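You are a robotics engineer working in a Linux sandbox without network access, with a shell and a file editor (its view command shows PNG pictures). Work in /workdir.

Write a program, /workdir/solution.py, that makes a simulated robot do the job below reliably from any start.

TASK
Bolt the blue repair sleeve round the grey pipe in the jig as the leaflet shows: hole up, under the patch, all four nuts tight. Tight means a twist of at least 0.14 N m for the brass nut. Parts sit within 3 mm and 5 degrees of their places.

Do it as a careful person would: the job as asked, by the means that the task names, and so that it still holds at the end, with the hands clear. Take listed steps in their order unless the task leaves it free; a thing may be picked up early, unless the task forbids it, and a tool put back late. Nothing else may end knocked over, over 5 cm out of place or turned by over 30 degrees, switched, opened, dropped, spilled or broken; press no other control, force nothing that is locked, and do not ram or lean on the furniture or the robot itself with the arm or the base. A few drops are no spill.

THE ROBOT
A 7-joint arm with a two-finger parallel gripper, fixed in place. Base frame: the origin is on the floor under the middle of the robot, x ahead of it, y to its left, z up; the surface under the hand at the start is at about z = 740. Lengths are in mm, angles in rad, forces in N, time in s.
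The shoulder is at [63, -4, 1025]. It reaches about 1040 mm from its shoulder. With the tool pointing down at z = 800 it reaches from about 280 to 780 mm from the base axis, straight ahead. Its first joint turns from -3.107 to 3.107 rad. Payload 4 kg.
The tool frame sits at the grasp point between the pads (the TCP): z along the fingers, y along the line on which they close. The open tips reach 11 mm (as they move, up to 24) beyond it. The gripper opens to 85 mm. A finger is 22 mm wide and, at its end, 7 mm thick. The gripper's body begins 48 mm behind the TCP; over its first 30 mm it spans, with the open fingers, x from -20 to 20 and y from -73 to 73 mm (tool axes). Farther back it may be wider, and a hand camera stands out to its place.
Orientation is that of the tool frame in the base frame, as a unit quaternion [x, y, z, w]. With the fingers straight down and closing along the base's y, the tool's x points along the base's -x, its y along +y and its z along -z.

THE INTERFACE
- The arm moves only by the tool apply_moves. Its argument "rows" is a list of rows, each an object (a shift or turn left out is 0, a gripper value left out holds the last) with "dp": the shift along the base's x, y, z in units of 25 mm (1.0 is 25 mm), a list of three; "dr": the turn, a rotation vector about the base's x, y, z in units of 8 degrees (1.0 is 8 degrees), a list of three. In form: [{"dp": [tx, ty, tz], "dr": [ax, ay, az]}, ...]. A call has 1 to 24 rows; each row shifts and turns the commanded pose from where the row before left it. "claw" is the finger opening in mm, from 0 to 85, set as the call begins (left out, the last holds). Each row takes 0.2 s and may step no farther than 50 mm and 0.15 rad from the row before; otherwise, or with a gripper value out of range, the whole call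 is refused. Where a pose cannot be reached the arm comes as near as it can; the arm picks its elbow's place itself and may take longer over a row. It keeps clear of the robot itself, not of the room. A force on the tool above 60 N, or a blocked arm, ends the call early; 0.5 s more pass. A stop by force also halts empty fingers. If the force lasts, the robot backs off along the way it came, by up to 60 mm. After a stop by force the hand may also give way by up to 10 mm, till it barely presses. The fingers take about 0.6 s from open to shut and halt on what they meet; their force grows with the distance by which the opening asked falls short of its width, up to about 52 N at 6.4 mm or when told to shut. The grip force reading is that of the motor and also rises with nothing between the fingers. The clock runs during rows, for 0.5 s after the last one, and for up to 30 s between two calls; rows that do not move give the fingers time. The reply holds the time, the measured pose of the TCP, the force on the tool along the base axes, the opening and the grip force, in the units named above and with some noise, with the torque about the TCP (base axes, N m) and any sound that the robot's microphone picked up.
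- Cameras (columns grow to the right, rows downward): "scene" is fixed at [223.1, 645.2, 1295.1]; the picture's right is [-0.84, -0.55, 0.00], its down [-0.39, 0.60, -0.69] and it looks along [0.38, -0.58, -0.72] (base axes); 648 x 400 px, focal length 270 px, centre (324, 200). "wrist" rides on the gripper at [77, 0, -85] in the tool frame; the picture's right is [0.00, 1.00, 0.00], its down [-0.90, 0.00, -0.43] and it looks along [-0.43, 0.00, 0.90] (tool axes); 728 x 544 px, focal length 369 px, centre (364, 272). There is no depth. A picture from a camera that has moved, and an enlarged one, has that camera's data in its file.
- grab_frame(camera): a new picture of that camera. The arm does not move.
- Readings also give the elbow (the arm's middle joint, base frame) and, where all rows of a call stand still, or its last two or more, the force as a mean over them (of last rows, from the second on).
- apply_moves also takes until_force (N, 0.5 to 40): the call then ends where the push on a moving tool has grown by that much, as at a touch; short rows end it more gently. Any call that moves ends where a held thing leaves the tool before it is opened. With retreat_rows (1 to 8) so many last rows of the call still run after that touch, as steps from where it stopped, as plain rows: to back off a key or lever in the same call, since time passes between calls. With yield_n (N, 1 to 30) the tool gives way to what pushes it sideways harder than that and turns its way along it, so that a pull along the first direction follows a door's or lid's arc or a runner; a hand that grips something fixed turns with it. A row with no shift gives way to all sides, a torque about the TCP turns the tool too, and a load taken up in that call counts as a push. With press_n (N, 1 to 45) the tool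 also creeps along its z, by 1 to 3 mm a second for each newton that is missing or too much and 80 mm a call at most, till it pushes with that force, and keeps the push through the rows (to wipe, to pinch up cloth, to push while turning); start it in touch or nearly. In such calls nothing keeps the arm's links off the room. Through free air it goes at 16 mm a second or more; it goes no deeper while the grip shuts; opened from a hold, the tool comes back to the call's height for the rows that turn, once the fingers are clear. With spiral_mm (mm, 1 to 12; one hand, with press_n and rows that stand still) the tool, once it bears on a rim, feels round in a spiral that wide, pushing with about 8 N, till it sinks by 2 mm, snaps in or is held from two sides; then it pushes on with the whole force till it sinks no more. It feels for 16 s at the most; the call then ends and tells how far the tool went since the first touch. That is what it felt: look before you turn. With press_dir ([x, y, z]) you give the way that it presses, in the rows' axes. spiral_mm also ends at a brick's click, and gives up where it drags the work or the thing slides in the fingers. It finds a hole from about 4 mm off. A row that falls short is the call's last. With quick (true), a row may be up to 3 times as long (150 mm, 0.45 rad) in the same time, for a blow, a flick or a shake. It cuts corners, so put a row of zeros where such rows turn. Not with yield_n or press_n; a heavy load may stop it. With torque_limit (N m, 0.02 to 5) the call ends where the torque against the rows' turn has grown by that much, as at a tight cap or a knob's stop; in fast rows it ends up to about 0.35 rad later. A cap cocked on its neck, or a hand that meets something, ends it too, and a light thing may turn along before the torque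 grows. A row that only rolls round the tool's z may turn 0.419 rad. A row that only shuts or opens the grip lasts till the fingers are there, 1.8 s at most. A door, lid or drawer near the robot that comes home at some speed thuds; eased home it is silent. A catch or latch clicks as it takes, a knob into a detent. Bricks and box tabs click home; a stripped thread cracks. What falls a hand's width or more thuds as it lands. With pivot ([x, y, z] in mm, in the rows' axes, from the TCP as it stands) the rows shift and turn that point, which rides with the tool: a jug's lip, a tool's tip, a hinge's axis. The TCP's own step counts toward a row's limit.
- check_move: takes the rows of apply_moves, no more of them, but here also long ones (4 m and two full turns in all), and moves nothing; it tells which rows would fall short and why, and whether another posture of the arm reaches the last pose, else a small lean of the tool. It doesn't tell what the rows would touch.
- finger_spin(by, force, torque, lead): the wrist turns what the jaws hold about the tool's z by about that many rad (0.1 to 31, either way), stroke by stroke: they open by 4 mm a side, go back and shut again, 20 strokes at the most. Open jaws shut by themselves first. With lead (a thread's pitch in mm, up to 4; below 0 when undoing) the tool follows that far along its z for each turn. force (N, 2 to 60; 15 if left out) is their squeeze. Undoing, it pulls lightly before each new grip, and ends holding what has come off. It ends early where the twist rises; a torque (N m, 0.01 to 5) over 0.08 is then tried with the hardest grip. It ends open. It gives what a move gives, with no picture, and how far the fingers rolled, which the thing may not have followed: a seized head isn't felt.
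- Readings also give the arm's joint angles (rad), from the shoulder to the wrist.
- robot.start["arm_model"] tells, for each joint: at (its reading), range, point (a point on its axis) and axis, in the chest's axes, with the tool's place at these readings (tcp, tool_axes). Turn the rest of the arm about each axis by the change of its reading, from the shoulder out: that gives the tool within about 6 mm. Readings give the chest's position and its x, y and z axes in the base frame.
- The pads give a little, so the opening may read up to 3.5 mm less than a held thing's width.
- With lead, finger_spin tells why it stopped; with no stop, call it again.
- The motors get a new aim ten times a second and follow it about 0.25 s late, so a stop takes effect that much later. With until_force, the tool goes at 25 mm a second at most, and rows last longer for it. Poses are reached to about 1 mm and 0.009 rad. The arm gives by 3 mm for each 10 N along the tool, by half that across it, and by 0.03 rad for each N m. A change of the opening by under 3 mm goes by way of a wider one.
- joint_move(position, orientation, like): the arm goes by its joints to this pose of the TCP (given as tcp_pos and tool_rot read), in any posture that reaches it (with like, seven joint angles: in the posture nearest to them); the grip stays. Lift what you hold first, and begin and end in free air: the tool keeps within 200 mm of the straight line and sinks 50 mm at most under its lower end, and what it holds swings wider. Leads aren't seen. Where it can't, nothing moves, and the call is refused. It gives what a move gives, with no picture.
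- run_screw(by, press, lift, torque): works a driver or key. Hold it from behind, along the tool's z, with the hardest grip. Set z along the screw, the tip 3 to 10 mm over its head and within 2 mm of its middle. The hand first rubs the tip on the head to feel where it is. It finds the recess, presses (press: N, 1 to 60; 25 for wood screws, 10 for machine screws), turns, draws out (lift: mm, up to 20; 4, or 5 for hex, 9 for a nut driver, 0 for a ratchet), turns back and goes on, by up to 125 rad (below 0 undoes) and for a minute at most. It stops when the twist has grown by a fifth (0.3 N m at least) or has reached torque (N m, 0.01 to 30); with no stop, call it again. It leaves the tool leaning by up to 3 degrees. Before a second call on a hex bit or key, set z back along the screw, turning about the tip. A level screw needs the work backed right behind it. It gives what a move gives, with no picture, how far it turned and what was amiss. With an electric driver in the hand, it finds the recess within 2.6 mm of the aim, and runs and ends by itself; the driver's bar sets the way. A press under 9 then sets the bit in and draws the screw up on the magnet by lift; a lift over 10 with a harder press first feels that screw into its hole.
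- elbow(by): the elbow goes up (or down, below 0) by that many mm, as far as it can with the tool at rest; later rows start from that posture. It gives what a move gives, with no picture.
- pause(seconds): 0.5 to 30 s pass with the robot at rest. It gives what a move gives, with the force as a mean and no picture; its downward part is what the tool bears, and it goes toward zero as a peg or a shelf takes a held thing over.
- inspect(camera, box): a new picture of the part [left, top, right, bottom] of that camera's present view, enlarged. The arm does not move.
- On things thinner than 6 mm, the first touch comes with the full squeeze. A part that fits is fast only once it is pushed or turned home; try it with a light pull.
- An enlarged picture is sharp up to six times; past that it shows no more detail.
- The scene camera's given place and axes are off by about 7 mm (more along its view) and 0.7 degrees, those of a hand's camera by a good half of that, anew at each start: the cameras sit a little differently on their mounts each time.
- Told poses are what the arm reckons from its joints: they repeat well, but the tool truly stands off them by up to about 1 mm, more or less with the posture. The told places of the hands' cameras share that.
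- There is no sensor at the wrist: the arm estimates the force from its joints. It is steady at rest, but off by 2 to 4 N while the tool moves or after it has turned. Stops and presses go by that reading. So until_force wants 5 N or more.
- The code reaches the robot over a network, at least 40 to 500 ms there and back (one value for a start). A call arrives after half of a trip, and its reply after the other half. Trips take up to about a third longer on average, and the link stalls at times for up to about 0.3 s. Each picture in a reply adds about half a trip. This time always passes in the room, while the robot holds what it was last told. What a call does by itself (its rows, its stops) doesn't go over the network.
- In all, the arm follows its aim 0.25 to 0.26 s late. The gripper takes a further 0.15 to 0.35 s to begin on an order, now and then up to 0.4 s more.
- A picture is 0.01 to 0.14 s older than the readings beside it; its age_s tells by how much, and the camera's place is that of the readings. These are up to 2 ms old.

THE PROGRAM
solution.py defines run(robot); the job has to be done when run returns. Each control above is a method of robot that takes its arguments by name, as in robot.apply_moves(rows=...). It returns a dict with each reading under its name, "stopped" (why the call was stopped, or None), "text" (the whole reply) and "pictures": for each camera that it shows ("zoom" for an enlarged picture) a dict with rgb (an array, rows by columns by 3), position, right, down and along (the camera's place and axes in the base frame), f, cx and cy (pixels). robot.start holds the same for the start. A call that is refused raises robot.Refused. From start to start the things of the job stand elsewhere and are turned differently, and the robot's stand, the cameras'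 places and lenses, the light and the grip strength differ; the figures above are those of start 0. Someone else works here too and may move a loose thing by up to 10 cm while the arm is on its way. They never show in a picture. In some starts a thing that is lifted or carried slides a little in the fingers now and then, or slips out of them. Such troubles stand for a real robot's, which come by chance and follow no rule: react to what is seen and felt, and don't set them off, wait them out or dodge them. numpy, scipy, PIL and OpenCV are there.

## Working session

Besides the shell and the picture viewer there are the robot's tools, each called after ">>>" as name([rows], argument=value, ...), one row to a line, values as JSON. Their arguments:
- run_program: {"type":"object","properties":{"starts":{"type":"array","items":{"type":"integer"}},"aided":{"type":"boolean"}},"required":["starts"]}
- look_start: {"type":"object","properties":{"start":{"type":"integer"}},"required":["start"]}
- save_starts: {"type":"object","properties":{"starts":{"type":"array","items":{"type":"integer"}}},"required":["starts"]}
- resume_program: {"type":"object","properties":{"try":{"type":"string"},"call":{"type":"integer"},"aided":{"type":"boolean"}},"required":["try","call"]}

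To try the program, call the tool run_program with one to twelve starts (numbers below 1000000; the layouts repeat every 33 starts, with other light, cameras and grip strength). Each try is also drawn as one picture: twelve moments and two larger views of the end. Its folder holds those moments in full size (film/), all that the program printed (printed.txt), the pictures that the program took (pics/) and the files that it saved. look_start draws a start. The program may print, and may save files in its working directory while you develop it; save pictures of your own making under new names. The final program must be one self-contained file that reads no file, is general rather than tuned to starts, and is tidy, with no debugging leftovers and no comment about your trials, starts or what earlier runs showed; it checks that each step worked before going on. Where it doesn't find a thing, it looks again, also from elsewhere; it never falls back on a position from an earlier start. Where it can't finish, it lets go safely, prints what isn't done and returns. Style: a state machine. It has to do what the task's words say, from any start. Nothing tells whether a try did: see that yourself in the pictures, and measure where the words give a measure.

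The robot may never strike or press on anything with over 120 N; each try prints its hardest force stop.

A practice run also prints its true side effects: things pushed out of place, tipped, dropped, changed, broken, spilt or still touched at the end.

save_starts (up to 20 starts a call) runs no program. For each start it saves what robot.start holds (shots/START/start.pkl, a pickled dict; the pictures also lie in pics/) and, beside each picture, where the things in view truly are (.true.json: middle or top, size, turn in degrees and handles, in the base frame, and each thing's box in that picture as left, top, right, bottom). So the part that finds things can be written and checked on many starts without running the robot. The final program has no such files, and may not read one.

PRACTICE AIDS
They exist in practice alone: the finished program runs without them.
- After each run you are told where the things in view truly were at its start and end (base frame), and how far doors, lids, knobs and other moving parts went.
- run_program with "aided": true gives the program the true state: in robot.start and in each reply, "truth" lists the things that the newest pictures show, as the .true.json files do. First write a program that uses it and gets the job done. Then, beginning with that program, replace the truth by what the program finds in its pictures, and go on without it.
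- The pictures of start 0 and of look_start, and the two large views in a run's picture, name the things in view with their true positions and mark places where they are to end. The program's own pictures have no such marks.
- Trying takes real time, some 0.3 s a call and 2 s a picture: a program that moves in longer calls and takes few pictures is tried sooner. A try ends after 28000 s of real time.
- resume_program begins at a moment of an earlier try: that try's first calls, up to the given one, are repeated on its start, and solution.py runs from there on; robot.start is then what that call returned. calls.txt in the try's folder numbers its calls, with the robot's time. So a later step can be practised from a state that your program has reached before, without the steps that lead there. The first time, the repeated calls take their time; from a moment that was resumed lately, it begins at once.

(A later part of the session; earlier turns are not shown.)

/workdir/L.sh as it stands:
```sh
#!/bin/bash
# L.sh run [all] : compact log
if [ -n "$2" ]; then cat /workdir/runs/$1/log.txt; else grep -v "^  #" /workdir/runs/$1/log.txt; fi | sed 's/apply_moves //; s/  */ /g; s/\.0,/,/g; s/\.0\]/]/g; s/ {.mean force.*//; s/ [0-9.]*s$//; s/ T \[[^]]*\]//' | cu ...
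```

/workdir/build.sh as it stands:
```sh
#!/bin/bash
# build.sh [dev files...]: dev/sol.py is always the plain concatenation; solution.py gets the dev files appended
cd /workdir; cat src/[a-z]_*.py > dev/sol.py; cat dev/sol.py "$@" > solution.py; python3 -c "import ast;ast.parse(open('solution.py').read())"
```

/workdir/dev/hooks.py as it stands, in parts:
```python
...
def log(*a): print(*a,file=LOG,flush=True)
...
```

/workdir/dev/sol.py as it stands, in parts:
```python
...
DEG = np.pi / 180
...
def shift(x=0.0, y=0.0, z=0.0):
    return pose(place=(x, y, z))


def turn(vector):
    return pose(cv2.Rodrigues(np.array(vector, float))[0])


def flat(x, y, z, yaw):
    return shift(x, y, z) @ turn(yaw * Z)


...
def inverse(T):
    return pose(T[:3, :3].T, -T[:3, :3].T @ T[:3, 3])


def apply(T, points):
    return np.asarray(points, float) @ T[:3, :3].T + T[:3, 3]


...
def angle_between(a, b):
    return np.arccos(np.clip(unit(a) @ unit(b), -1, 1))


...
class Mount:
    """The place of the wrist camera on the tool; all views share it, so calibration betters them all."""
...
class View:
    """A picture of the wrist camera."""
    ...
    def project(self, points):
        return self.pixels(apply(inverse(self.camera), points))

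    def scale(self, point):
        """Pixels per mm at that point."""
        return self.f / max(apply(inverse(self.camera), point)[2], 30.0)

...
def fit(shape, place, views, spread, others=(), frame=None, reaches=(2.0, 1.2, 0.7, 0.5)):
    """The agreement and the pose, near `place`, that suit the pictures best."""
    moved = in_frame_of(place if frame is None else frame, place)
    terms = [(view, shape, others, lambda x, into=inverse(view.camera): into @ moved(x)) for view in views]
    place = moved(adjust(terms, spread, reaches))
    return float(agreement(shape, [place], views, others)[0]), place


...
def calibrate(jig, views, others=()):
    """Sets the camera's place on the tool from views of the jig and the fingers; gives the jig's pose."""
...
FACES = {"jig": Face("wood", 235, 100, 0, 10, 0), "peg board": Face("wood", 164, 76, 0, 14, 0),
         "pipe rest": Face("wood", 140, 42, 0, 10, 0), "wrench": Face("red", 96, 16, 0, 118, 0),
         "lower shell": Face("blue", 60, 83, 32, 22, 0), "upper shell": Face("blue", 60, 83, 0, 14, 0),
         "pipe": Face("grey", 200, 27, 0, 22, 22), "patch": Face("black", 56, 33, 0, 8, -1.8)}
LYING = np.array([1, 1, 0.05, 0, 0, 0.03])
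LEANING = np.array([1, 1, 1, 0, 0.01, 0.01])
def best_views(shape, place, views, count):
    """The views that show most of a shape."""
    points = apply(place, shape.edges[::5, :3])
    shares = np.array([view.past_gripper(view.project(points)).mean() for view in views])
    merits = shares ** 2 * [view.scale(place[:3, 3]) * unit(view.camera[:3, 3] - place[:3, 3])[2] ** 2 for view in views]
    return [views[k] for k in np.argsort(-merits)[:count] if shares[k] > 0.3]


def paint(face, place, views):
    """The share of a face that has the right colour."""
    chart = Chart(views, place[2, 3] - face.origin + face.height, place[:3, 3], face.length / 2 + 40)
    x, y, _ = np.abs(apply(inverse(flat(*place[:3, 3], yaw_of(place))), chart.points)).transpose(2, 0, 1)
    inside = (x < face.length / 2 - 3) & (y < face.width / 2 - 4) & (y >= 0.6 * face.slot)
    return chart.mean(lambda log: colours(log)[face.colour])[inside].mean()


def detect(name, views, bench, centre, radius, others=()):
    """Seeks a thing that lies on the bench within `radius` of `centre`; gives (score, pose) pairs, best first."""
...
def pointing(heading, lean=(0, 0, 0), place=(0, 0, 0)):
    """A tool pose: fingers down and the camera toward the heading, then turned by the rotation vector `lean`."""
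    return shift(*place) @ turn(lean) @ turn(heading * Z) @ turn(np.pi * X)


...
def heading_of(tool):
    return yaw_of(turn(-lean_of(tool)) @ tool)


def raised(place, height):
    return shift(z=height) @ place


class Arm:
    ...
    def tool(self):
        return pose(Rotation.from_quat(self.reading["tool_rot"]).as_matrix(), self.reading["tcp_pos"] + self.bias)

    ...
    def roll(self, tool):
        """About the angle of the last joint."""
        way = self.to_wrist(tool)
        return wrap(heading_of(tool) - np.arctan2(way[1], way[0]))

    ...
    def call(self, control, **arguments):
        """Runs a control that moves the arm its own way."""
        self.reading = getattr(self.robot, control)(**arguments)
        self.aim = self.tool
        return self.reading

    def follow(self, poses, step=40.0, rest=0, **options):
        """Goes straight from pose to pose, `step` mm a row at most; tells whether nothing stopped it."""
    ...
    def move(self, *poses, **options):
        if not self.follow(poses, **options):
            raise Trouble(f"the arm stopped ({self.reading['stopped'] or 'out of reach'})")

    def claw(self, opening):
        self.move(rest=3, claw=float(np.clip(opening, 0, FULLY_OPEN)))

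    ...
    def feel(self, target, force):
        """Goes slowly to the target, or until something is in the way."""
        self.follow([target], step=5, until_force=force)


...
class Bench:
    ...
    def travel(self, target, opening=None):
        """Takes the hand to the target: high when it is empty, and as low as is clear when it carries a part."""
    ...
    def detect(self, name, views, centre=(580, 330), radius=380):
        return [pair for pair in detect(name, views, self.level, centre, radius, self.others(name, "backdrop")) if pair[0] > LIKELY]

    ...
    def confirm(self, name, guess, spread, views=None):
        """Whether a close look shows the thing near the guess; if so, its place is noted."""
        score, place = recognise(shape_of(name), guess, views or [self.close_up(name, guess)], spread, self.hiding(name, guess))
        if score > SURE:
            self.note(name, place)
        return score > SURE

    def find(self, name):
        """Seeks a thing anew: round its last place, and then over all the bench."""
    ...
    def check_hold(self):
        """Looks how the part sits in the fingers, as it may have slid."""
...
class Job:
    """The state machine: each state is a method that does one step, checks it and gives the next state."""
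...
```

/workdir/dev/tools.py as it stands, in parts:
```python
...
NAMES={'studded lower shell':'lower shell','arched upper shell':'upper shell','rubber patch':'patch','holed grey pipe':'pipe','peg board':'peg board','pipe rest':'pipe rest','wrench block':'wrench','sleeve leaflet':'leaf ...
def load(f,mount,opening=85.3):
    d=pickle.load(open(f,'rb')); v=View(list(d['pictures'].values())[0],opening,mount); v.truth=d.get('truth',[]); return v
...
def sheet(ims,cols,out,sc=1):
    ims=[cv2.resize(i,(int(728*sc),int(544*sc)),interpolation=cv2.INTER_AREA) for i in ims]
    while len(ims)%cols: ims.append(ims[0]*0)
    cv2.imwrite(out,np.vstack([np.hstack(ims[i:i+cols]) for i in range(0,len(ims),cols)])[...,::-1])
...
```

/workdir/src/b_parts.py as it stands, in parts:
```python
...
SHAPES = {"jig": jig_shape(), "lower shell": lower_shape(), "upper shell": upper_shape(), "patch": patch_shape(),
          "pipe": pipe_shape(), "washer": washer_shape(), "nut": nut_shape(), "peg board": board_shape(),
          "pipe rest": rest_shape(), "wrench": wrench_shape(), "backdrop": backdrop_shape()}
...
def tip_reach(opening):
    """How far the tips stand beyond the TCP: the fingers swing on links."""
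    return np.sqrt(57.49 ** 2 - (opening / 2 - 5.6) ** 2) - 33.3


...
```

```bash
cd /workdir; for s in 0 5 6 7 15 20; do echo "--- $s"; ./L.sh 008_start$s | grep "^HOLD" | cut -d'[' -f1-3 ; done; cat runs/008_start6/printed.txt; ls runs/008_start6; sed -n 150,162p runs/008_start6/calls.txt | cut -c1-200
```

```text
--- 0
HOLD lower shell 0.62 moved [-0.03 -0.28 0.01] [0. 0.16 0.01] 
HOLD lower shell 0.64 moved [ 0.03 -0. 0.01] [-0.01 0.07 -0.01] 
HOLD lower shell 0.64 moved [ 0. -0. 0.01] [-0. 0.02 -0.01] 
--- 5
HOLD lower shell 0.61 moved [0.51 0.17 0.03] [-0. 0.14 -0.07] 
HOLD lower shell 0.64 moved [0.05 0.02 0.03] [ 0.03 0.06 -0.02] 
HOLD lower shell 0.62 moved [0.04 0.1 0.03] [-0.03 0.05 0.07] 
HOLD pipe 0.53 moved [-0.29 -0.03 0.14] [-0. 0.16 -0.07] 
HOLD pipe 0.69 moved [0.1 0.06 0.13] [0. 0.15 0.02] 
HOLD pipe 0.63 moved [-0.07 0.1 0.01] [-0. 0.02 -0.06] 
HOLD pipe 0.70 moved [-0.3 0.01 0.03] [-0. -0.03 -0.26] 
HOLD pipe 0.73 moved [-0.03 0.04 0.02] [-0. -0.02 0.03] 
HOLD pipe 0.69 moved [0.02 0.04 0.02] [-0. -0.02 0.06] 
HOLD patch 0.69 moved [-0.06 0.37 0. ] [ 0. -0.2 0.04] 
HOLD patch 0.70 moved [-0.41 -0. 1.82] [-0.6 -0.39 0.04] 
HOLD patch 0.69 moved [ 0.03 0.01 -0.01] [-0. 0.01 0.04] 
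HOLD upper shell 0.70 moved [-0.34 -0.07 0.02] [ 0.06 0.06 -0.02] 
HOLD upper shell 0.67 moved [ 0. -0. 0.01] [0.02 0.03 0.02] 
HOLD upper shell 0.59 moved [-0. 0. 0.01] [0.04 0.08 0.02] 
--- 6
HOLD lower shell 0.64 moved [0.1 0.28 0.02] [-0.04 0.16 0.27] 
HOLD lower shell 0.69 moved [-0.03 0.02 0.02] [-0.04 0.04 -0. ] 
HOLD lower shell 0.70 moved [-0.04 0.04 0.02] [-0.03 0.07 -0.05] 
HOLD pipe 0.64 moved [-0.5 -0.07 -0. ] [ 0. 0. -0.] 
HOLD pipe 0.59 moved [-2.65 0.34 -0.99] [0.14 1.51 0.11] 
HOLD pipe 0.64 moved [-0.11 -0.02 -0.03] [-0. 0.06 -0.06] 
HOLD pipe 0.64 moved [ 0.58 0.21 -0.15] [-0. -0.13 -0.15] 
HOLD pipe 0.60 moved [ 0.13 -0.07 0.02] [0. 0.01 0.04] 
HOLD pipe 0.57 moved [-0.07 -0.03 -0.01] [-0. -0.01 -0.01] 
HOLD pipe 0.66 moved [0. 0.23 0.05] [-0. -0.05 -0.02] 
HOLD pipe 0.73 moved [-0.34 -0. 0.02] [-0. -0.02 0.06] 
HOLD pipe 0.68 moved [0.26 0.01 0.03] [-0. -0.03 -0.04] 
HOLD pipe 0.67 moved [0.05 0.34 0.04] [-0. -0.04 -0.15] 
HOLD pipe 0.72 moved [-0.25 0.01 0.03] [-0. -0.03 0.07] 
HOLD pipe 0.66 moved [0.32 0.01 0.03] [-0. -0.03 -0.05] 
HOLD pipe 0.67 moved [-0.07 0.22 0.03] [ 0. -0.04 -0.15] 
HOLD pipe 0.73 moved [-0.26 0.01 0.03] [-0. -0.03 0.07] 
HOLD pipe 0.67 moved [0.31 0. 0.03] [-0. -0.03 -0.07] 
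HOLD pipe 0.68 moved [1.28 0.17 0.02] [-0. -0.01 -0.09] 
HOLD pipe 0.74 moved [-0.18 0.01 0.04] [-0. -0.03 0.08] 
HOLD pipe 0.65 moved [ 0.32 -0.01 0.05] [-0. -0.05 -0.1 ] 
HOLD patch 0.70 moved [-0.46 0.38 0.5 ] [ 0.14 -0.93 0.2 ] 
HOLD patch 0.68 moved [ 0.08 -0.13 0.01] [ 0. -0.08 0.04] 
HOLD patch 0.70 moved [-0.02 -0.02 0.01] [ 0. -0.03 0.01] 
HOLD patch 0.67 moved [-0. 0.12 0. ] [-0. -0. -0.08] 
HOLD upper shell 0.71 moved [-0.02 -0.26 -0.01] [ 0. 0.1 -0.19] 
HOLD upper shell 0.71 moved [ 0.01 0.01 -0. ] [-0.02 0. -0.01] 
HOLD upper shell 0.61 moved [ 0.05 0. -0. ] [ 0.03 0.06 -0. ] 
--- 7
HOLD lower shell 0.62 moved [-0.18 -0.01 -0.02] [0.04 0.06 0.06] 
HOLD lower shell 0.64 moved [ 0.04 -0.02 -0.03] [0.04 0.1 0.04] 
HOLD lower shell 0.64 moved [ 0.09 -0.02 -0.03] [0.04 0.07 0.02] 
HOLD pipe 0.67 moved [ 0.3 -0.12 -0.08] [-0. -0.09 -0.17] 
HOLD pipe 0.65 moved [0.1 0.14 0.15] [-0. 0.17 -0.17] 
HOLD pipe 0.61 moved [-0.02 0.02 0.01] [0. 0.01 0.03] 
HOLD pipe 0.61 moved [-0.16 -0.18 -0.02] [-0. -0.02 0.09] 
HOLD pipe 0.46 moved [-2.22 0.26 1.82] [ 0.87 0.51 -0.17] 
HOLD pipe 0.62 moved [0.03 0.11 0.04] [-0. 0.04 -0.02] 
HOLD pipe 0.60 moved [ 0.06 0.03 -0.02] [ 0. -0.02 0.1 ] 
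HOLD pipe 0.59 moved [-3.6 0.6 3.74] [ 0.39 1.76 -0.32] 
HOLD pipe 0.61 moved [-0.01 0.03 0.02] [-0. 0.02 -0.01] 
HOLD pipe 0.68 moved [-0.03 0.18 0.02] [-0. -0.01 -0.1 ] 
HOLD pipe 0.72 moved [-0.28 0.02 -0. ] [-0. 0. -0.01] 
HOLD pipe 0.68 moved [ 0.28 -0. 0.01] [-0. -0. -0.] 
HOLD patch 0.68 moved [-0.84 0.01 0.89] [ 0.15 -0.67 -0.01] 
HOLD patch 0.73 moved [-0.04 -0. -0. ] [-0. -0. -0.01] 
HOLD patch 0.62 moved [0.01 0.07 0. ] [-0. 0.03 0.06] 
HOLD upper shell 0.68 moved [-0.69 0.17 0.04] [ 0. 0.15 -0.11] 
HOLD upper shell 0.70 moved [ 0.02 -0.01 0.04] [ 0. 0.01 -0.01] 
HOLD upper shell 0.63 moved [-0.01 -0. 0.02] [ 0.01 0.01 -0.01] 
--- 15
HOLD lower shell 0.65 moved [ 0.29 -0.06 -0. ] [ 0.21 0.05 -0.13] 
HOLD lower shell 0.61 moved [ 0.01 -0.02 -0.01] [0.07 0.02 0.02] 
HOLD lower shell 0.62 moved [-0.01 -0.02 -0. ] [0.04 0.01 0.02] 
HOLD pipe 0.63 moved [ 1.39 -0.34 0.01] [0. 0. 0.28] 
HOLD pipe 0.74 moved [-0.11 -0.14 0.01] [-0. -0.01 -0.12] 
HOLD pipe 0.73 moved [-0.16 -0.06 0.01] [-0. -0.01 -0.07] 
HOLD pipe 0.73 moved [ 0.28 -0.57 0.04] [ 0. -0.04 -0.24] 
HOLD pipe 0.75 moved [0.12 0.04 0.04] [-0. -0.04 0.02] 
HOLD pipe 0.74 moved [-0.05 0.01 0.03] [-0. -0.03 0.02] 
HOLD patch 0.78 moved [ 0.26 -0.03 0.01] [-0. 0.02 -0.01] 
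HOLD patch 0.78 moved [0.02 0.02 0.01] [-0.01 0.01 -0.01] 
HOLD patch 0.75 moved [-0. -0.02 0.02] [-0.01 0.02 0.01] 
--- 20
HOLD lower shell 0.55 moved [ 0.54 -1.18 -0. ] [0.07 0.18 0.38] 
HOLD lower shell 0.64 moved [-1.27 -0.15 3.85] [ 0.21 -5.59 -0.04] 
HOLD lower shell 0.64 moved [-0. 0.05 0. ] [-0.04 0.23 -0.01] 
patch: the arm stopped (stopped in row 7: the held thing left the tool; the commanded pose is now the measured one)
cal.pkl
calls.pkl
calls.txt
film
film.png
log.txt
pics
printed.txt
solution.py
state.pkl
150 335.9 s apply_moves
151 336.1 s inspect
152 339.4 s apply_moves
153 339.6 s inspect
154 341.2 s apply_moves
155 343.9 s apply_moves
156 345.7 s apply_moves
157 346.4 s inspect
158 348.1 s apply_moves
159 350.2 s apply_moves
160 352.2 s apply_moves
161 354.3 s apply_moves
162 354.5 s inspect
```

```bash
cd /workdir; cat dev/x1.py | head -50; ./L.sh 008_start7 1 | awk '/===== patch/{f=1} /===== upper/{f=0} f' | grep -v "inspect\|grab_frame\|PLAN" | tail -13; ./L.sh 007_start12 1 | grep -n "28.5" -A6 | head -12
```

```text
def viewpoint(arm, target, heading, lean, dist, ray=13*DEG):
    T=pointing(heading,lean)
    return shift(*(np.asarray(target)-apply(T,arm.mount.pose[:3,3]+dist*np.array([-np.sin(ray),0,np.cos(ray)]))))@T
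def run(robot):
    arm=Arm(robot); tr={}
    def err(tag): log(tag,'err',arm.tool[:3,3]-arm.aim[:3,3],turn_between(arm.aim,arm.tool)/DEG)
    def fly(T,h=880,**kw): arm.move(*arm.sweep(arm.aim,T,h),rest=1,**kw); err('fly')
    vs=[]
    for i,(x,y,t) in enumerate([(560,60,0),(560,240,5),(560,420,15),(540,600,25)]):
        T=viewpoint(arm,(x,y,740),90*DEG,(t*DEG,-8*DEG,0),400)
        if i==0: arm.call('joint_move',position=T[:3,3].tolist(),orientation=Rotation.from_matrix(T[:3,:3]).as_quat().tolist(),like=[0.1,0.5,0,1.4,0,1.3,1.4])
        fly(T); vs.append(arm.look())
        for t in robot.truth: tr.setdefault(t['name'],{})[tuple(t['centre'])]=t
    J,sc=detect('jig',vs,740,(560,330),380); log('jig',J[:3,3],sc)
    J=calibrate(J,vs); log('cal',J[:3,3],(inverse(TOLD_MOUNT)@arm.mount.pose)[:3,3])
    cv=[]
    for h in (150,20,-100):
        fly(viewpoint(arm,J[:3,3]+[0,0,15],h*DEG,(0,-8*DEG,0),230,22*DEG)); 
        cv.append(arm.look()); cv.append(arm.look(apply(J,[(x,y,14) for x in (-37,37) for y in (-29,29)])))
    for k in range(2):
        J=calibrate(J,cv+vs[1:3]); e=inverse(TOLD_MOUNT)@arm.mount.pose; log('cal',J[:3,3],yaw_of(J)/DEG,e[:3,3],turn_between(np.eye(4),e)/DEG)
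    B=J[2,3]
    def guess(n,z,k=0):
        t=list(tr[n].values())[k]; return flat(*t['centre'][:2],B+z,t['yaw']*DEG)
    def best(cands): return min(cands,key=lambda c:abs(arm.roll(c[0])-80*DEG*0))
    def settle(T):
        for _ in range(3):
            if distance(arm.tool,T)<0.4: break
            arm.aim=arm.tool; arm.move(T,rest=1); err('settle')
    def job(name,P,pinch,width,goals,op=10,squeeze=8,hover=45,drop=0.0,spread=LYING,release=True):
        sh=SHAPES[name]; log('=====',name)
        G=[pinch@turn(a*Z)@shift(z=-tip_reach(width)) for a in (0,np.pi)]
        _,g=best([(P@g,g) for g in G])
        fly(raised(P@g,70),claw=float(min(85,width+op+20)))
        v=arm.look(apply(P,sh.wire)); P2,sc=fit(sh,P,[v],3*spread); log('fit',P2[:3,3]-P[:3,3],turn_between(P,P2)/DEG,sc); P=P2
        arm.move(raised(P@g,25),rest=1,claw=float(min(85,width+op))); err('pre'); settle(raised(P@g,25))
        ok=arm.follow([P@g],step=5,until_force=12); err('down')
        arm.claw(width-squeeze); err('shut'); H=inverse(arm.tool)@P
        v=arm.look(apply(P,sh.wire))
        arm.move(raised(arm.aim,45),step=15,rest=1)
        v=arm.look(apply(arm.tool@H,sh.wire)); Q,sc=fit(sh,v.hand@H,[v],[1,1,1,.03,.03,.03]); H2=inverse(v.hand)@Q
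        log('inhand',H2[:3,3]-H[:3,3],turn_between(H,H2)/DEG,sc,'y',H2[1,3]); H=H2
        T,goal=best([(q@inverse(H),q) for q in goals])
        fly(raised(T,hover),850); settle(raised(T,hover))
        v=arm.look(np.vstack([apply(arm.tool@H,sh.wire),apply(goal,sh.wire)])); Q,sc=fit(sh,v.hand@H,[v],[1,1,1,.03,.03,.03]); H2=inverse(v.hand)@Q
        log('inhand',H2[:3,3]-H[:3,3],turn_between(H,H2)/DEG,sc,'y',H2[1,3])
        ok=arm.follow([raised(T,drop)],step=4,until_force=8); log('placed',ok,arm.tool[:3,3]-T[:3,3]); 
        v=arm.look(apply(goal,sh.wire))
        if not release: 
 #143 {'rows': 3, 'claw': 40} t 293.3 [485.9, 555.1, 812.8] F [-0.2, -1.2, -1] w 40.5 0.0 
 #144 {'rows': 10, 'until_force': 10} t 296.0 [485, 554.8, 767.5] F [1.8, 1.4, 1.5] w 40.5 0.2 
 #145 {'rows': 3, 'claw': 27.5} t 297.6 [485, 554.9, 767.7] F [0.8, 1, 1.5] w 28.3 4.1
HOLD patch 0.68 moved [-0.84 0.01 0.89] [ 0.15 -0.67 -0.01] [484.5 553.4 740.2] yaw 90.1 tilt 1.0 truth [485, 555, 748] -90 tilt 0 d=1.7 #146
 #147 {'rows': 3} t 299.9 [484.9, 555.2, 783.2] F [1.6, 0.4, -0.4] w 28.3 4.2 
 #148 {'rows': 11} t 302.9 [654.2, 381, 836.5] F [0.9, 1.1, -0.7] w 28.3 5.0 
HOLD patch 0.73 moved [-0.04 -0. -0. ] [-0. -0. -0.01] [654.3 380.2 808.8] yaw 90.2 tilt 0.2 truth [654, 381, 816] -90 tilt 1 d=0.9 #149
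 #150 {'rows': 1} t 304.6 [654.2, 380.9, 834.1] F [1.1, 0.4, 0.4] w 28.3 5.2 
 #151 {'rows': 7, 'until_force': 8} t 306.7 [654, 380.9, 803.2] F [-0.2, 0.1, 0.8] w 28.3 4.3 
HOLD patch 0.62 moved [0.01 0.07 0. ] [-0. 0.03 0.06] [654.2 379.8 775.6] yaw 90.2 tilt 0.2 truth [654, 381, 783] -90 tilt 1 d=1.2 #152
 #153 {'rows': 3, 'claw': 34.3} t 309.5 [653.9, 380.9, 803.3] F [-1.1, -0.1, 1.1] w 34.0 0.0
 #154 {'rows': 6} t 311.5 [653.5, 380.1, 858.6] F [-0.8, -0.7, -0.4] w 34.0 0.2 
CONFIRM patch True 0.56 [655.1 381.8 775.1] yaw 90.3 tilt 1.1 off [ 0.77 2.03 -0.06] truth [655, 382, 780] -90 tilt 3 d=0.3 #155
114: #65 {'rows': 3, 'claw': 28.5} t 110.3 [507.5, 542.4, 763] F [-0.7, 0.6, 0.9] w 31.3 15.8
115-shut err [-0.26 -0.05 -0.53] [ 0.19 0.13 -0.48]
116- #66 inspect [234, 238, 518, 450]
117- #67 {'rows': 5} t 112.2 [507.5, 542.4, 807.7] F [-0.5, -0.2, 1] w 31.3 15.9 
118- #68 inspect [234, 238, 518, 450]
119-inhand [-0.46 -0.28 -0.13] [-0.19 -0.63 0.37] 0.7260342548201736 y 0.037554984198266084
120- #69 {'rows': 12} t 115.5 [653.7, 329.7, 841.3] F [-0.4, -0.5, -0.1] w 31.3 16.5 
--
138: #79 {'rows': 10, 'claw': 85.0} t 128.5 [647.1, 140.4, 833.9] F [-0.5, -4.5, 3] w 85.3 0.1 
139-fly err [0.73 0.18 0.99] [-0.33 -0.16 0.19]
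140- #80 inspect [263, 184, 475, 343]
141-fit [-1.52 0.85 -0.02] [ 0. 0. -0.26] 0.6700684833868258
```

```bash
cd /workdir; cat > dev/x2.py <<'EOF'

def _exp(s):
    arm,bench,hand=s.arm,s.bench,s.hand
    P0=bench.places['patch']
    for (head,z,w,cl) in [(0,1.0,32,27.5),(0,1.0,32,24),(0,1.0,32,0),(0,3,32,24),(90,11,56,48),(90,12.5,56,48),(0,0,32,26)]:
        P=bench.places['patch']
        holds=[pointing((head+f)*DEG,place=(0,0,z))@shift(z=-tip_reach(w)) for f in (0,180)]
        h=min(holds,key=lambda h:abs(arm.roll(P@h)))
        bench.travel(raised(P@h,55),min(85,w+28))
        if not bench.confirm('patch',P,4*LYING): bench.find('patch')
        P=bench.places['patch']; T=P@h
        bench.travel(raised(T,45),w+8)
        log('>>>> VARIANT',head,z,cl,'tips over level',T[2,3]-tip_reach(w)-bench.level)
        arm.feel(T,15); arm.call('pause',seconds=0.6)
        arm.claw(cl); arm.call('pause',seconds=0.6)
        bench.held='patch'; bench.in_hand=inverse(arm.tool)@P
        try:
            bench.check_hold()
            arm.move(raised(arm.aim,16),step=8); A=arm.aim
            for k in range(2):
                arm.move(raised(A,60),raised(A,60)@turn(0.7*Z),shift(0,-38,0)@raised(A,60),raised(A,60),A,rest=1)
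                bench.check_hold()
            arm.feel(P@inverse(bench.in_hand),8)
        except Trouble: pass
        bench.held=None; arm.claw(w+8); arm.move(raised(arm.aim,50))
    # tip length: touch the bench with shut fingers beside the patch
    T=pointing(heading_of(arm.aim),place=apply(bench.places['patch'],(0,0,0)))
    T=bench.places['patch']@holds[0 if h is holds[0] else 1]; T[2,3]=bench.level+tip_reach(44)
    bench.travel(raised(T,30),44)
    for d in (4,2,1,0,-1,-2,-3,-4,-5):
        arm.follow([raised(T,d)],step=5,rest=4); log('TOUCH',d,arm.tool[2,3]-T[2,3],arm.reading['wrist_force'],[v for k,v in arm.reading.items() if k.startswith('mean')])
    arm.move(raised(T,60))
_exp.__name__='clear_jig'
Job.clear_jig=_exp
TRIES=1
EOF
./build.sh dev/hooks.py dev/hooks2.py dev/x2.py
```

```text
(no output)
```

>>> run_program(starts=[5,6], aided=true)

```text
start 5: the program ran to its end; ended at 264 s after 148 calls; force stops 0; side effects: none; picture: runs/009_start5/film.png
truly, at the start (base frame, mm): studded lower shell middle [597.0, 61.0, 766.0], turned -50.0 degrees; holed grey pipe middle [495.0, 455.0, 753.0], turned 105.0 degrees; rubber patch middle [477.0, 398.0, 748.0], turned 97.0 degrees; arched upper shell middle [792.0, 282.0, 750.0], turned 11.0 degrees; tee socket wrench middle [735.0, 49.0, 808.0], turned -103.0 degrees
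truly, at the end (base frame, mm): studded lower shell middle [597.0, 61.0, 766.0], turned -50.0 degrees; holed grey pipe middle [503.0, 458.0, 753.0], turned 116.0 degrees; rubber patch middle [477.0, 399.0, 748.0], turned 79.0 degrees; purple drip tube middle [563.0, 514.0, 744.0]; peg board middle [533.0, 228.0, 755.0], turned -94.0 degrees; purple plug middle [662.0, 490.0, 747.0], turned -90.0 degrees; orange drip tube middle [562.0, 606.0, 744.0]; purple plug middle [661.0, 538.0, 747.0], turned -90.0 degrees; pipe rest middle [710.0, 430.0, 752.0], turned 0.0 degrees; orange plug middle [661.0, 582.0, 747.0], turned -90.0 degrees; orange plug middle [661.0, 630.0, 747.0], turned -90.0 degrees; white drip tube middle [562.0, 698.0, 744.0]; white plug middle [661.0, 674.0, 747.0], turned -90.0 degrees; white plug middle [661.0, 722.0, 747.0], turned -90.0 degrees; blue plug middle [662.0, 766.0, 747.0], turned -90.0 degrees

start 6: the program ran to its end; ended at 252 s after 146 calls; force stops 0; side effects: none; picture: runs/009_start6/film.png
truly, at the start (base frame, mm): studded lower shell middle [472.0, 133.0, 766.0], turned -123.0 degrees; holed grey pipe middle [730.0, 343.0, 753.0], turned -78.0 degrees; rubber patch middle [499.0, 457.0, 748.0], turned 77.0 degrees; arched upper shell middle [616.0, 89.0, 750.0], turned 49.0 degrees; thick washer middle [498.0, 373.0, 767.0], turned -72.0 degrees; thick washer middle [510.0, 334.0, 767.0], turned -72.0 degrees; thick washer middle [523.0, 296.0, 767.0], turned -72.0 degrees; thick washer middle [535.0, 258.0, 767.0], turned -72.0 degrees; brass nut middle [460.0, 361.0, 771.0], turned -72.0 degrees; brass nut middle [472.0, 322.0, 771.0], turned -72.0 degrees; brass nut middle [484.0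, 284.0, 771.0], turned -72.0 degrees; brass nut middle [496.0, 246.0, 771.0], turned -72.0 degrees; tee socket wrench middle [751.0, 142.0, 808.0], turned -77.0 degrees; wrench block middle [751.0, 142.0, 760.0], turned -77.0 degrees; peg board middle [497.0, 309.0, 755.0], turned -72.0 degrees
truly, at the end (base frame, mm): studded lower shell middle [472.0, 133.0, 766.0], turned -123.0 degrees; holed grey pipe middle [730.0, 343.0, 753.0], turned -78.0 degrees; rubber patch middle [496.0, 454.0, 748.0], turned 51.0 degrees; arched upper shell middle [616.0, 89.0, 750.0], turned 49.0 degrees; thick washer middle [498.0, 373.0, 767.0], turned -72.0 degrees; thick washer middle [510.0, 334.0, 767.0], turned -72.0 degrees; thick washer middle [523.0, 296.0, 767.0], turned -72.0 degrees; thick washer middle [535.0, 258.0, 767.0], turned -72.0 degrees; brass nut middle [460.0, 361.0, 771.0], turned -72.0 degrees; brass nut middle [472.0, 322.0, 771.0], turned -72.0 degrees; brass nut middle [484.0, 284.0, 771.0], turned -72.0 degrees; purple drip tube middle [512.0, 564.0, 744.0]; purple plug middle [611.0, 540.0, 747.0], turned -90.0 degrees; peg board middle [497.0, 309.0, 755.0], turned -72.0 degrees; pipe rest middle [660.0, 480.0, 752.0], turned 0.0 degrees; purple plug middle [611.0, 588.0, 747.0], turned -90.0 degrees
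```

```bash
cd /workdir; for s in 5 6; do echo "--- $s"; grep CAL runs/009_start$s/log.txt | tail -1 | cut -c1-120; ./L.sh 009_start$s 1 | awk '/VARIANT/{f=1} f' | grep "VARIANT\|pause\|HOLD\|TROUBLE\|TOUCH" | sed 's/ yaw.*//; s/{.seconds.: 0.6}//'; done
```

```text
--- 5
CAL [705.1 228.4 739.9] yaw 90.0 tilt 0.0 0.63 mount [-2.74 -1.65  0.42] [ 0.14 -0.17 -0.19] 0.4s
>>>> VARIANT 0 1.0 27.5 tips over level -0.9476446422161189
 #32 pause  t 78.3 [476.6, 398, 762.2] F [-0.3, 0.7, 3.1] w 40.5 0.0
 #34 pause  t 81.1 [476.7, 398.2, 763.2] F [-0.2, 0.1, 3.4] w 31.2 21.1
HOLD patch 0.72 moved [-0.1 -0.12 0. ] [ 0. -0.14 -0.01] [477.0 395.9 737.8]
HOLD patch 0.69 moved [-0.01 -0. 0.01] [ 0. -0.04 0.01] [477.1 395.9 752.6]
HOLD patch 0.69 moved [-0.01 -0.01 0.01] [ 0. -0.01 -0.03] [476.7 395.7 753]
>>>> VARIANT 0 1.0 24 tips over level -0.9521200270173722
 #48 pause  t 102.7 [476.7, 397.7, 762] F [0.2, 0.4, 0.7] w 40.5 0.2
 #50 pause  t 106.2 [476.3, 397.6, 763.2] F [0.6, -0.1, 2.7] w 31.2 39.9
HOLD patch 0.72 moved [-0.23 -0.37 0. ] [ 0. -0.1 0.09] [476.7 396.2 738]
HOLD patch 0.68 moved [-0.01 -0. 0.01] [ 0. -0.03 0.04] [476.9 395.9 752]
TROUBLE the arm stopped (stopped in row 7: the held thing left the tool; the commanded pose is now the measured one)
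>>>> VARIANT 0 1.0 0 tips over level -0.8585094042075525
 #62 pause  t 125.4 [475.8, 397.4, 762.7] F [-0.6, 0.7, 0.5] w 40.1 0.1
 #64 pause  t 128.4 [475.9, 397.5, 763.2] F [-0.5, 1.1, 3.3] w 31.2 44.8
HOLD patch 0.77 moved [-0.12 0.18 0. ] [-0. -0.07 0.05] [476.0 396.1 738.1]
HOLD patch 0.70 moved [ 0.02 -0.03 0.01] [ 0. -0.04 -0.05] [476.2 395.2 753.5]
HOLD patch 0.72 moved [-0. 0. 0.01] [ 0. -0.01 0.01] [476.2 396.1 753.7]
>>>> VARIANT 0 3 24 tips over level 1.13156908732185
 #78 pause  t 150.6 [476.4, 398.2, 764.5] F [-1.3, 1, 1.2] w 40.1 0.0
 #80 pause  t 153.4 [476.6, 398.4, 764.9] F [-1.5, 1.5, 3.8] w 30.4 34.7
HOLD patch 0.77 moved [-0.09 0.3 -0.01] [ 0. -0.14 0.1 ] [476.9 396.3 737.6]
HOLD patch 0.72 moved [-0. -0.02 0. ] [ 0. -0.06 -0.04] [476.0 397.1 753.8]
HOLD patch 0.73 moved [0.01 0. 0. ] [ 0. -0.03 -0.01] [475.8 396.8 753.3]
>>>> VARIANT 90 11 48 tips over level 9.163642635657084
 #94 pause  t 178.1 [475.3, 399.4, 768.6] F [1.9, 0.3, 1.6] w 64.8 0.1
 #96 pause  t 181.3 [475.5, 399.6, 769.1] F [3, 0.7, 4.2] w 56.0 44.1
HOLD patch 0.82 moved [-0.28 -0.32 0.38] [-0.04 -1.99 0.2 ] [475.7 398.3 737.4]
HOLD patch 0.75 moved [ 0.01 -0.03 -0. ] [-0.01 -0.03 0.04] [475.7 398.0 753.1]
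HOLD patch 0.78 moved [-0. -0. -0.] [-0.01 -0.02 0. ] [475.4 398.0 753.4]
>>>> VARIANT 90 12.5 48 tips over level 10.746830743043347
 #110 pause  t 202.6 [476.5, 399.1, 770.8] F [-0.9, -0.1, -0.9] w 64.4 0.0
 #112 pause  t 205.4 [476.5, 399.2, 770.9] F [-1.4, -0.6, -1] w 56.0 44.7
HOLD patch 0.82 moved [ 0.12 -0.01 -0.01] [-0.03 -0.06 -0.08] [476.6 397.9 738.1]
HOLD patch 0.79 moved [ 0.02 -0.03 -0.01] [-0.03 -0.09 -0.02] [477.1 397.9 753.7]
HOLD patch 0.79 moved [ 0.01 -0. -0.01] [-0.02 -0.1 0.01] [476.5 397.4 753.6]
>>>> VARIANT 0 0 26 tips over level -1.808985660110693
 #126 pause  t 229.1 [476.8, 398.6, 762] F [-2.5, -0.4, 0.1] w 40.5 0.1
 #128 pause  t 231.8 [476.5, 399.3, 763.3] F [-4.3, -1.1, 2.5] w 31.2 30.0
HOLD patch 0.77 moved [ 0.05 -0.37 -0. ] [ 0. -0.09 0.08] [476.9 397.8 738]
HOLD patch 0.75 moved [ 0. -0.03 0. ] [ 0. -0.05 -0.02] [476.5 397.1 751.8]
HOLD patch 0.74 moved [0.01 0. 0.01] [ 0. -0.01 0.02] [476.7 396.7 751.8]
TOUCH 4 3.267079857012277 [1.4, -0.8, -0.2] [[1.67, -0.9, -0.02]]
TOUCH 2 1.267079857012277 [1.6, -0.8, -0.7] [[1.51, -0.74, -0.72]]
TOUCH 1 0.16707985701236794 [1.4, -0.5, -0.3] [[1.44, -0.51, -0.35]]
TOUCH 0 -0.4329201429876548 [1.6, 0, 0.7] [[1.45, -0.21, 0.56]]
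TOUCH -1 -0.4329201429876548 [1, -1.2, 4] [[0.94, -1.14, 3.92]]
TOUCH -2 -0.4329201429876548 [0.7, -1.7, 5.6] [[0.65, -1.72, 5.58]]
TOUCH -3 -0.5329201429876775 [0, -2.3, 7.4] [[0.07, -2.3, 7.17]]
TOUCH -4 -0.5329201429876775 [-0.3, -2.8, 8.9] [[-0.4, -2.8, 8.7]]
TOUCH -5 -0.5329201429876775 [0.1, -3.4, 10.4] [[0.06, -3.31, 10.35]]
--- 6
CAL [656.2 280.7 740.2] yaw 90.0 tilt 0.0 0.64 mount [-2.66 -1.8   6.54] [0.02 0.02 0.17] 0.4s
>>>> VARIANT 0 1.0 27.5 tips over level -1.1341518610369121
 #32 pause  t 72.8 [498.8, 456.6, 762.9] F [-2.2, 0.1, -0.4] w 40.0 0.0
 #34 pause  t 75.4 [499.1, 456.9, 763.7] F [-1.1, 0.2, 1.6] w 31.3 13.6
HOLD patch 0.70 moved [-0.06 -0.14 0. ] [ 0. -0.18 -0.04] [500.1 457.2 738.2]
HOLD patch 0.69 moved [-0.06 -0.02 0.01] [ 0. -0.08 0.03] [499.6 457.2 753.1]
HOLD patch 0.67 moved [ 0.01 -0.01 0.01] [-0. -0.02 0.01] [499.4 457.5 752.6]
>>>> VARIANT 0 1.0 24 tips over level -1.262608832642286
 #48 pause  t 96.5 [497.7, 456.6, 762.5] F [0.7, 0.1, 0.5] w 40.3 0.0
 #50 pause  t 99.7 [498.2, 456.8, 763.4] F [-0.2, -0.9, 3.3] w 31.6 27.0
HOLD patch 0.72 moved [-0.23 0.05 -0.01] [-0. -0.19 -0.34] [499.3 457.1 738.3]
HOLD patch 0.71 moved [-0.06 -0.01 -0.01] [-0. -0.13 0.01] [498.8 456.6 752.3]
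HOLD patch 0.69 moved [ 0.01 -0. -0. ] [-0. -0.06 -0. ] [498.9 457.2 752.9]
>>>> VARIANT 0 1.0 0 tips over level -1.3149600519055866
 #64 pause  t 121.4 [498.1, 457.3, 762.4] F [-1, -1, 3] w 40.3 0.2
 #66 pause  t 124.8 [498.8, 457.5, 763.5] F [-0.7, -0.6, 4.1] w 31.6 45.0
HOLD patch 0.72 moved [-0.25 0.24 -0.74] [ 0.91 -0.43 -0.04] [499.9 457.4 738.7]
HOLD patch 0.67 moved [ 0.01 0.01 -0. ] [-0.01 0.03 0.01] [499.0 457.4 753.1]
HOLD patch 0.68 moved [ 0.04 -0.01 0. ] [-0.01 0.01 -0. ] [499.3 457.4 752.4]
>>>> VARIANT 0 3 24 tips over level 0.6710369213227523
 #80 pause  t 146.2 [499.4, 457.6, 763.3] F [-0.5, 0, 0.8] w 40.3 0.0
 #82 pause  t 149.5 [499.5, 457.5, 763.6] F [-0.3, 0.1, 1.2] w 31.3 26.9
HOLD patch 0.70 moved [-0.29 0.47 -0. ] [-0. -0.19 -0.02] [500.5 458.0 738.2]
HOLD patch 0.69 moved [-0.04 -0.02 -0. ] [-0. -0.11 -0. ] [500.0 458.2 753.8]
HOLD patch 0.70 moved [-0.03 0. 0. ] [-0. -0.06 0. ] [500.2 457.5 753.6]
>>>> VARIANT 90 11 48 tips over level 8.703220736785624
 #96 pause  t 173.0 [498.7, 458.8, 768.8] F [-0.1, 0.8, -1.2] w 64.5 0.0
 #98 pause  t 175.8 [498.9, 459.1, 769.7] F [-0.2, 0.5, 1.9] w 56.1 35.3
HOLD patch 0.79 moved [ 0.33 -1. -0.89] [-0.02 -0.92 -0.41] [500.3 459.9 738.9]
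HOLD patch 0.80 moved [ 0.01 0. -0. ] [ 0.04 -0.01 0.03] [499.6 459.7 754.5]
HOLD patch 0.79 moved [-0. -0.01 -0. ] [ 0.04 -0.01 0.04] [500.2 459.5 753.5]
>>>> VARIANT 90 12.5 48 tips over level 10.230109028516836
 #112 pause  t 197.1 [497, 457.3, 770.1] F [-0.5, -0.5, -0.9] w 64.5 0.1
 #114 pause  t 199.9 [497.1, 457.5, 771] F [-0.9, -0.7, 1.6] w 56.1 35.2
HOLD patch 0.81 moved [ 0.26 0.35 -1.02] [ 0.2 -0.8 -0.62] [499.3 458.5 739]
HOLD patch 0.81 moved [ 0.01 0.02 -0. ] [ 0.04 -0.01 0.01] [499.5 458.2 754.1]
HOLD patch 0.81 moved [-0. -0.01 -0. ] [ 0.04 -0.01 0.02] [499.1 458.3 754.1]
>>>> VARIANT 0 0 26 tips over level -2.2876071928300235
 #128 pause  t 223.3 [499.2, 458, 762.5] F [0.2, 0.7, 4.5] w 40.9 1.1
 #130 pause  t 226.4 [499.5, 458.7, 763.6] F [0.2, 1.4, 5.8] w 31.3 22.9
HOLD patch 0.72 moved [-0.24 0.16 -0.05] [-0.03 -0.69 -0.14] [500.2 457.6 738.2]
TROUBLE the arm stopped (stopped in row 8: the held thing left the tool; the commanded pose is now the measured one)
TOUCH 4 4.28033157879122 [1.2, 0, 1] [[1.24, -0.44, 0.92]]
TOUCH 2 2.2803315787912197 [1.1, -0.4, 0.6] [[1.17, -0.35, 0.41]]
TOUCH 1 1.4803315787911515 [0.9, 0, 0.9] [[0.93, 0.05, 0.85]]
TOUCH 0 0.4803315787911515 [0.6, -0.2, 1.1] [[0.58, -0.11, 1.18]]
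TOUCH -1 -0.019668421208848486 [0.7, 0, 1.7] [[0.68, -0.17, 1.78]]
TOUCH -2 -0.41966842120882575 [0.1, -0.7, 3.7] [[0.15, -0.69, 3.67]]
TOUCH -3 -0.5196684212088485 [-0.4, -1.4, 5.4] [[-0.35, -1.33, 5.38]]
TOUCH -4 -0.5196684212088485 [-0.8, -1.8, 7] [[-0.81, -1.78, 6.79]]
TOUCH -5 -0.5196684212088485 [-0.7, -1.9, 6.9] [[-0.82, -1.86, 7]]
```

```bash
cd /workdir
cat dev/t_pipe.py; ls runs/008_start13 runs/008_start13/pics | head -50; cat runs/008_start13/pics/$(ls runs/008_start13/pics | grep json | tail -1)
```

```text
from tools import *
cv2.setNumThreads(1)
import os
ims=[]
def survey(s):
    d=glob.glob(f'/workdir/runs/00[56]_start{s}')[0]; m=Mount()
    vs=[load(f'{d}/s{i}.pkl',m) for i in range(4)]
    tr={NAMES[t['name']]:t for v in vs for t in v.truth if t['name'] in NAMES}
    if os.path.exists(d+'/cal.pkl'): J,m.pose=pickle.load(open(d+'/cal.pkl','rb'))
    else:
        J,sc=detect('jig',vs,740,(560,330),380); J=calibrate(J,vs); pickle.dump((J,m.pose),open(d+'/cal.pkl','wb'))
    return vs,tr,J
if __name__=='__main__':
  rows=[]
  for s in sys.argv[1:]:
    vs,tr,J=survey(s); t=tr['pipe']; T=flat(*t['centre'],t['yaw']*DEG)
    x,y=np.meshgrid(np.arange(-135,135,1.),np.arange(-35,35,1.))
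    P=apply(T,np.dstack([x,y,0*x]))
    rows.append(np.hstack([sample(v.rgb,v.project(P))*v.in_frame(v.project(P))[...,None] for v in vs[1:]]))
  if len(rows)%2: rows.append(rows[0]*0)
  cv2.imwrite('/workdir/pics/m.png',np.hstack([np.vstack(rows[:len(rows)//2]),np.vstack(rows[len(rows)//2:])])[...,::-1])
runs/008_start13:
calls.txt
film
film.png
log.txt
pics
printed.txt
solution.py

runs/008_start13/pics:
000_scene.json
000_scene.png
000_wrist.json
000_wrist.png
004_wrist.json
004_wrist.png
006_wrist.json
006_wrist.png
008_wrist.json
008_wrist.png
011_wrist.json
011_wrist.png
015_wrist.json
015_wrist.png
017_wrist.json
017_wrist.png
020_wrist.json
020_wrist.png
022_wrist.json
022_wrist.png
025_wrist.json
025_wrist.png
026_zoom.json
026_zoom.png
028_wrist.json
028_wrist.png
029_zoom.json
029_zoom.png
032_wrist.json
032_wrist.png
033_zoom.json
033_zoom.png
{"position": [548.0, 305.2, 974.9], "right": [0.3903, 0.9207, 0.0021], "down": [0.8304, -0.353, 0.4312], "along": [0.3978, -0.1666, -0.9023], "f": 1267.6, "cx": 370.9, "cy": 519.2, "age_s": 0.129}
```

```bash
cd /workdir/dev; cat > data.py <<'EOF'
from tools import *
cv2.setNumThreads(1)
S8=(0,1,3,4,5,6,7,8,11,13,15,20)
def jview(f,m,w=85.3):
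    p=json.load(open(f[:-4]+'.json')); p['rgb']=np.array(Image.open(f).convert('RGB')); return View(p,w,m)
def truth(s):
    ds=glob.glob(f'/workdir/runs/00[56]_start{s%33}')
    if not ds: return {}
    return {NAMES[t['name']]:t for i in range(4) for t in pickle.load(open(f'{ds[0]}/s{i}.pkl','rb')).get('truth',[]) if t['name'] in NAMES}
def survey(d,recal=False):
    d='/workdir/runs/'+d; m=Mount()
    fs=sorted([f for f in glob.glob(d+'/pics/*.png') if '/000_' not in f],key=lambda f:int(os.path.basename(f).split('_')[0]))[:14]
    vs=[jview(f,m) for f in fs]; wide,close=vs[:8],vs[8:]
    if os.path.exists(d+'/cal.pkl') and not recal: J,m.pose=pickle.load(open(d+'/cal.pkl','rb'))
    else:
        sc,J=detect('jig',wide,740,(580,330),380)[0]; J=calibrate(J,best_views(SHAPES['jig'],J,wide,4))
        if len(close)==6 and close[1].f>500: J=calibrate(J,close)
        pickle.dump((J,m.pose),open(d+'/cal.pkl','wb'))
    if not(len(close)==6 and close[1].f>500): close=[]
    return wide,close,truth(int(d.split('start')[1])),J
EOF
cat > t1.py <<'EOF'
from data import *
for s in S8:
    wide,close,tr,J=survey(f'008_start{s}'); vs=wide+close[::2]; t=tr['pipe']; t0=time.time()
    oth=[(SHAPES['jig'],J)]
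    f=detect('pipe',vs,J[2,3],(580,330),380,oth); T=f[0][1]
    G=flat(*t['centre'],t['yaw']*DEG); near=best_views(SHAPES['pipe'],G,vs,4)
    b=max((fit(SHAPES['pipe'],G@turn(a*DEG*Y),near,2*LEANING,oth) for a in range(-10,11,2)),key=lambda p:p[0])
    print(s,'level %.1f'%J[2,3],[round(float(a),2) for a,_ in f[:4]],apply(inverse(G),T[:3,3]),'tilt %.1f'%(angle_between(T[:3,2],Z)/DEG),'| true %.2f'%b[0],apply(inverse(G),b[1][:3,3]),'tilt %.1f'%(angle_between(b[1][:3,2],Z)/DEG),'paint %.2f'%paint(FACES['pipe'],b[1],near),t['centre'],'%.1fs'%(time.time()-t0))
EOF
export OMP_NUM_THREADS=1 OPENBLAS_NUM_THREADS=1; python3 t1.py
```

```text
0 level 740.5 [0.37, 0.32, 0.31, 0.31] [-0.53  6.94 -3.68] tilt 0.8 | true 0.46 [-0.06 -0.64  0.31] tilt 0.3 paint 0.99 [416.0, 507.0, 753.0] 6.4s
1 level 739.8 [0.42, 0.4, 0.38, 0.37] [-1.54 -0.16 -0.26] tilt 0.2 | true 0.42 [-1.55 -0.16 -0.23] tilt 0.1 paint 0.99 [455.0, 220.0, 753.0] 5.3s
3 level 739.6 [0.48, 0.48, 0.42, 0.3] [-1.23 -0.16 -0.07] tilt 0.5 | true 0.48 [-1.24 -0.16 -0.02] tilt 0.4 paint 0.99 [577.0, 280.0, 753.0] 6.3s
4 level 740.2 [0.36, 0.3, 0.3, 0.3] [1.45 2.9  5.7 ] tilt 5.8 | true 0.48 [-1.76  0.01 -0.48] tilt 1.7 paint 0.98 [590.0, 627.0, 756.0] 5.5s
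5 level 739.8 [0.43, 0.36, 0.27, 0.27] [-2.49  0.4  -1.11] tilt 0.2 | true 0.42 [-1.78  0.36 -0.71] tilt 0.1 paint 0.99 [495.0, 455.0, 753.0] 6.3s
6 level 740.3 [0.39, 0.38, 0.33, 0.27] [-0.46  4.41  2.12] tilt 0.1 | true 0.42 [-0.44  0.83  0.19] tilt 0.0 paint 0.98 [730.0, 343.0, 753.0] 6.3s
7 level 739.9 [0.44, 0.28, 0.26, 0.23] [ 0.34 -0.99 -0.84] tilt 0.1 | true 0.43 [ 0.32 -0.99 -0.98] tilt 0.2 paint 0.97 [523.0, 588.0, 768.0] 5.5s
8 level 739.8 [0.37, 0.33, 0.31, 0.22] [449.34  -9.02  -5.36] tilt 3.4 | true 0.49 [-0.71 -0.24  0.22] tilt 0.2 paint 0.99 [552.0, 240.0, 770.0] 4.5s
11 level 739.6 [0.48, 0.48, 0.32, 0.3] [ 0.22  0.08 -0.01] tilt 3.1 | true 0.48 [ 0.22  0.07 -0.01] tilt 3.0 paint 0.99 [504.0, 405.0, 758.0] 5.6s
13 level 740.3 [0.49, 0.48, 0.28, 0.26] [-2.28  0.02  0.29] tilt 0.1 | true 0.49 [-2.26  0.01  0.28] tilt 0.1 paint 0.99 [592.0, 337.0, 763.0] 4.8s
15 level 740.0 [0.52, 0.44, 0.4, 0.36] [ 2.26 -1.13  1.28] tilt 0.6 | true 0.50 [ 1.36 -0.41 -0.35] tilt 0.1 paint 0.98 [751.0, 312.0, 753.0] 5.6s
20 level 739.9 [0.45, 0.34, 0.29, 0.28] [-1.03 -0.16 -0.22] tilt 0.5 | true 0.45 [-1.02 -0.16 -0.2 ] tilt 0.5 paint 0.99 [710.0, 229.0, 770.0] 4.9s
```

```bash
cd /workdir/dev; cat > t2.py <<'EOF'
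from data import *
ims=[]
for s in (0,4,8,6):
    wide,close,tr,J=survey(f'008_start{s}'); vs=wide+close[::2]; t=tr['pipe']
    G=flat(*t['centre'],t['yaw']*DEG); near=best_views(SHAPES['pipe'],G,vs,4)
    for v in near[:3]:
        c=v.project(G[:3,3]); r=115*v.scale(G[:3,3]); k=272/r
        ims.append(cv2.warpAffine(v.rgb,np.array([[k,0,364-k*c[0]],[0,k,272-k*c[1]]]),(728,544),flags=cv2.INTER_CUBIC))
sheet(ims,3,'/workdir/pics/m.png',0.55)
EOF
export OMP_NUM_THREADS=1 OPENBLAS_NUM_THREADS=1; python3 t2.py
```

```text
(no output)
```

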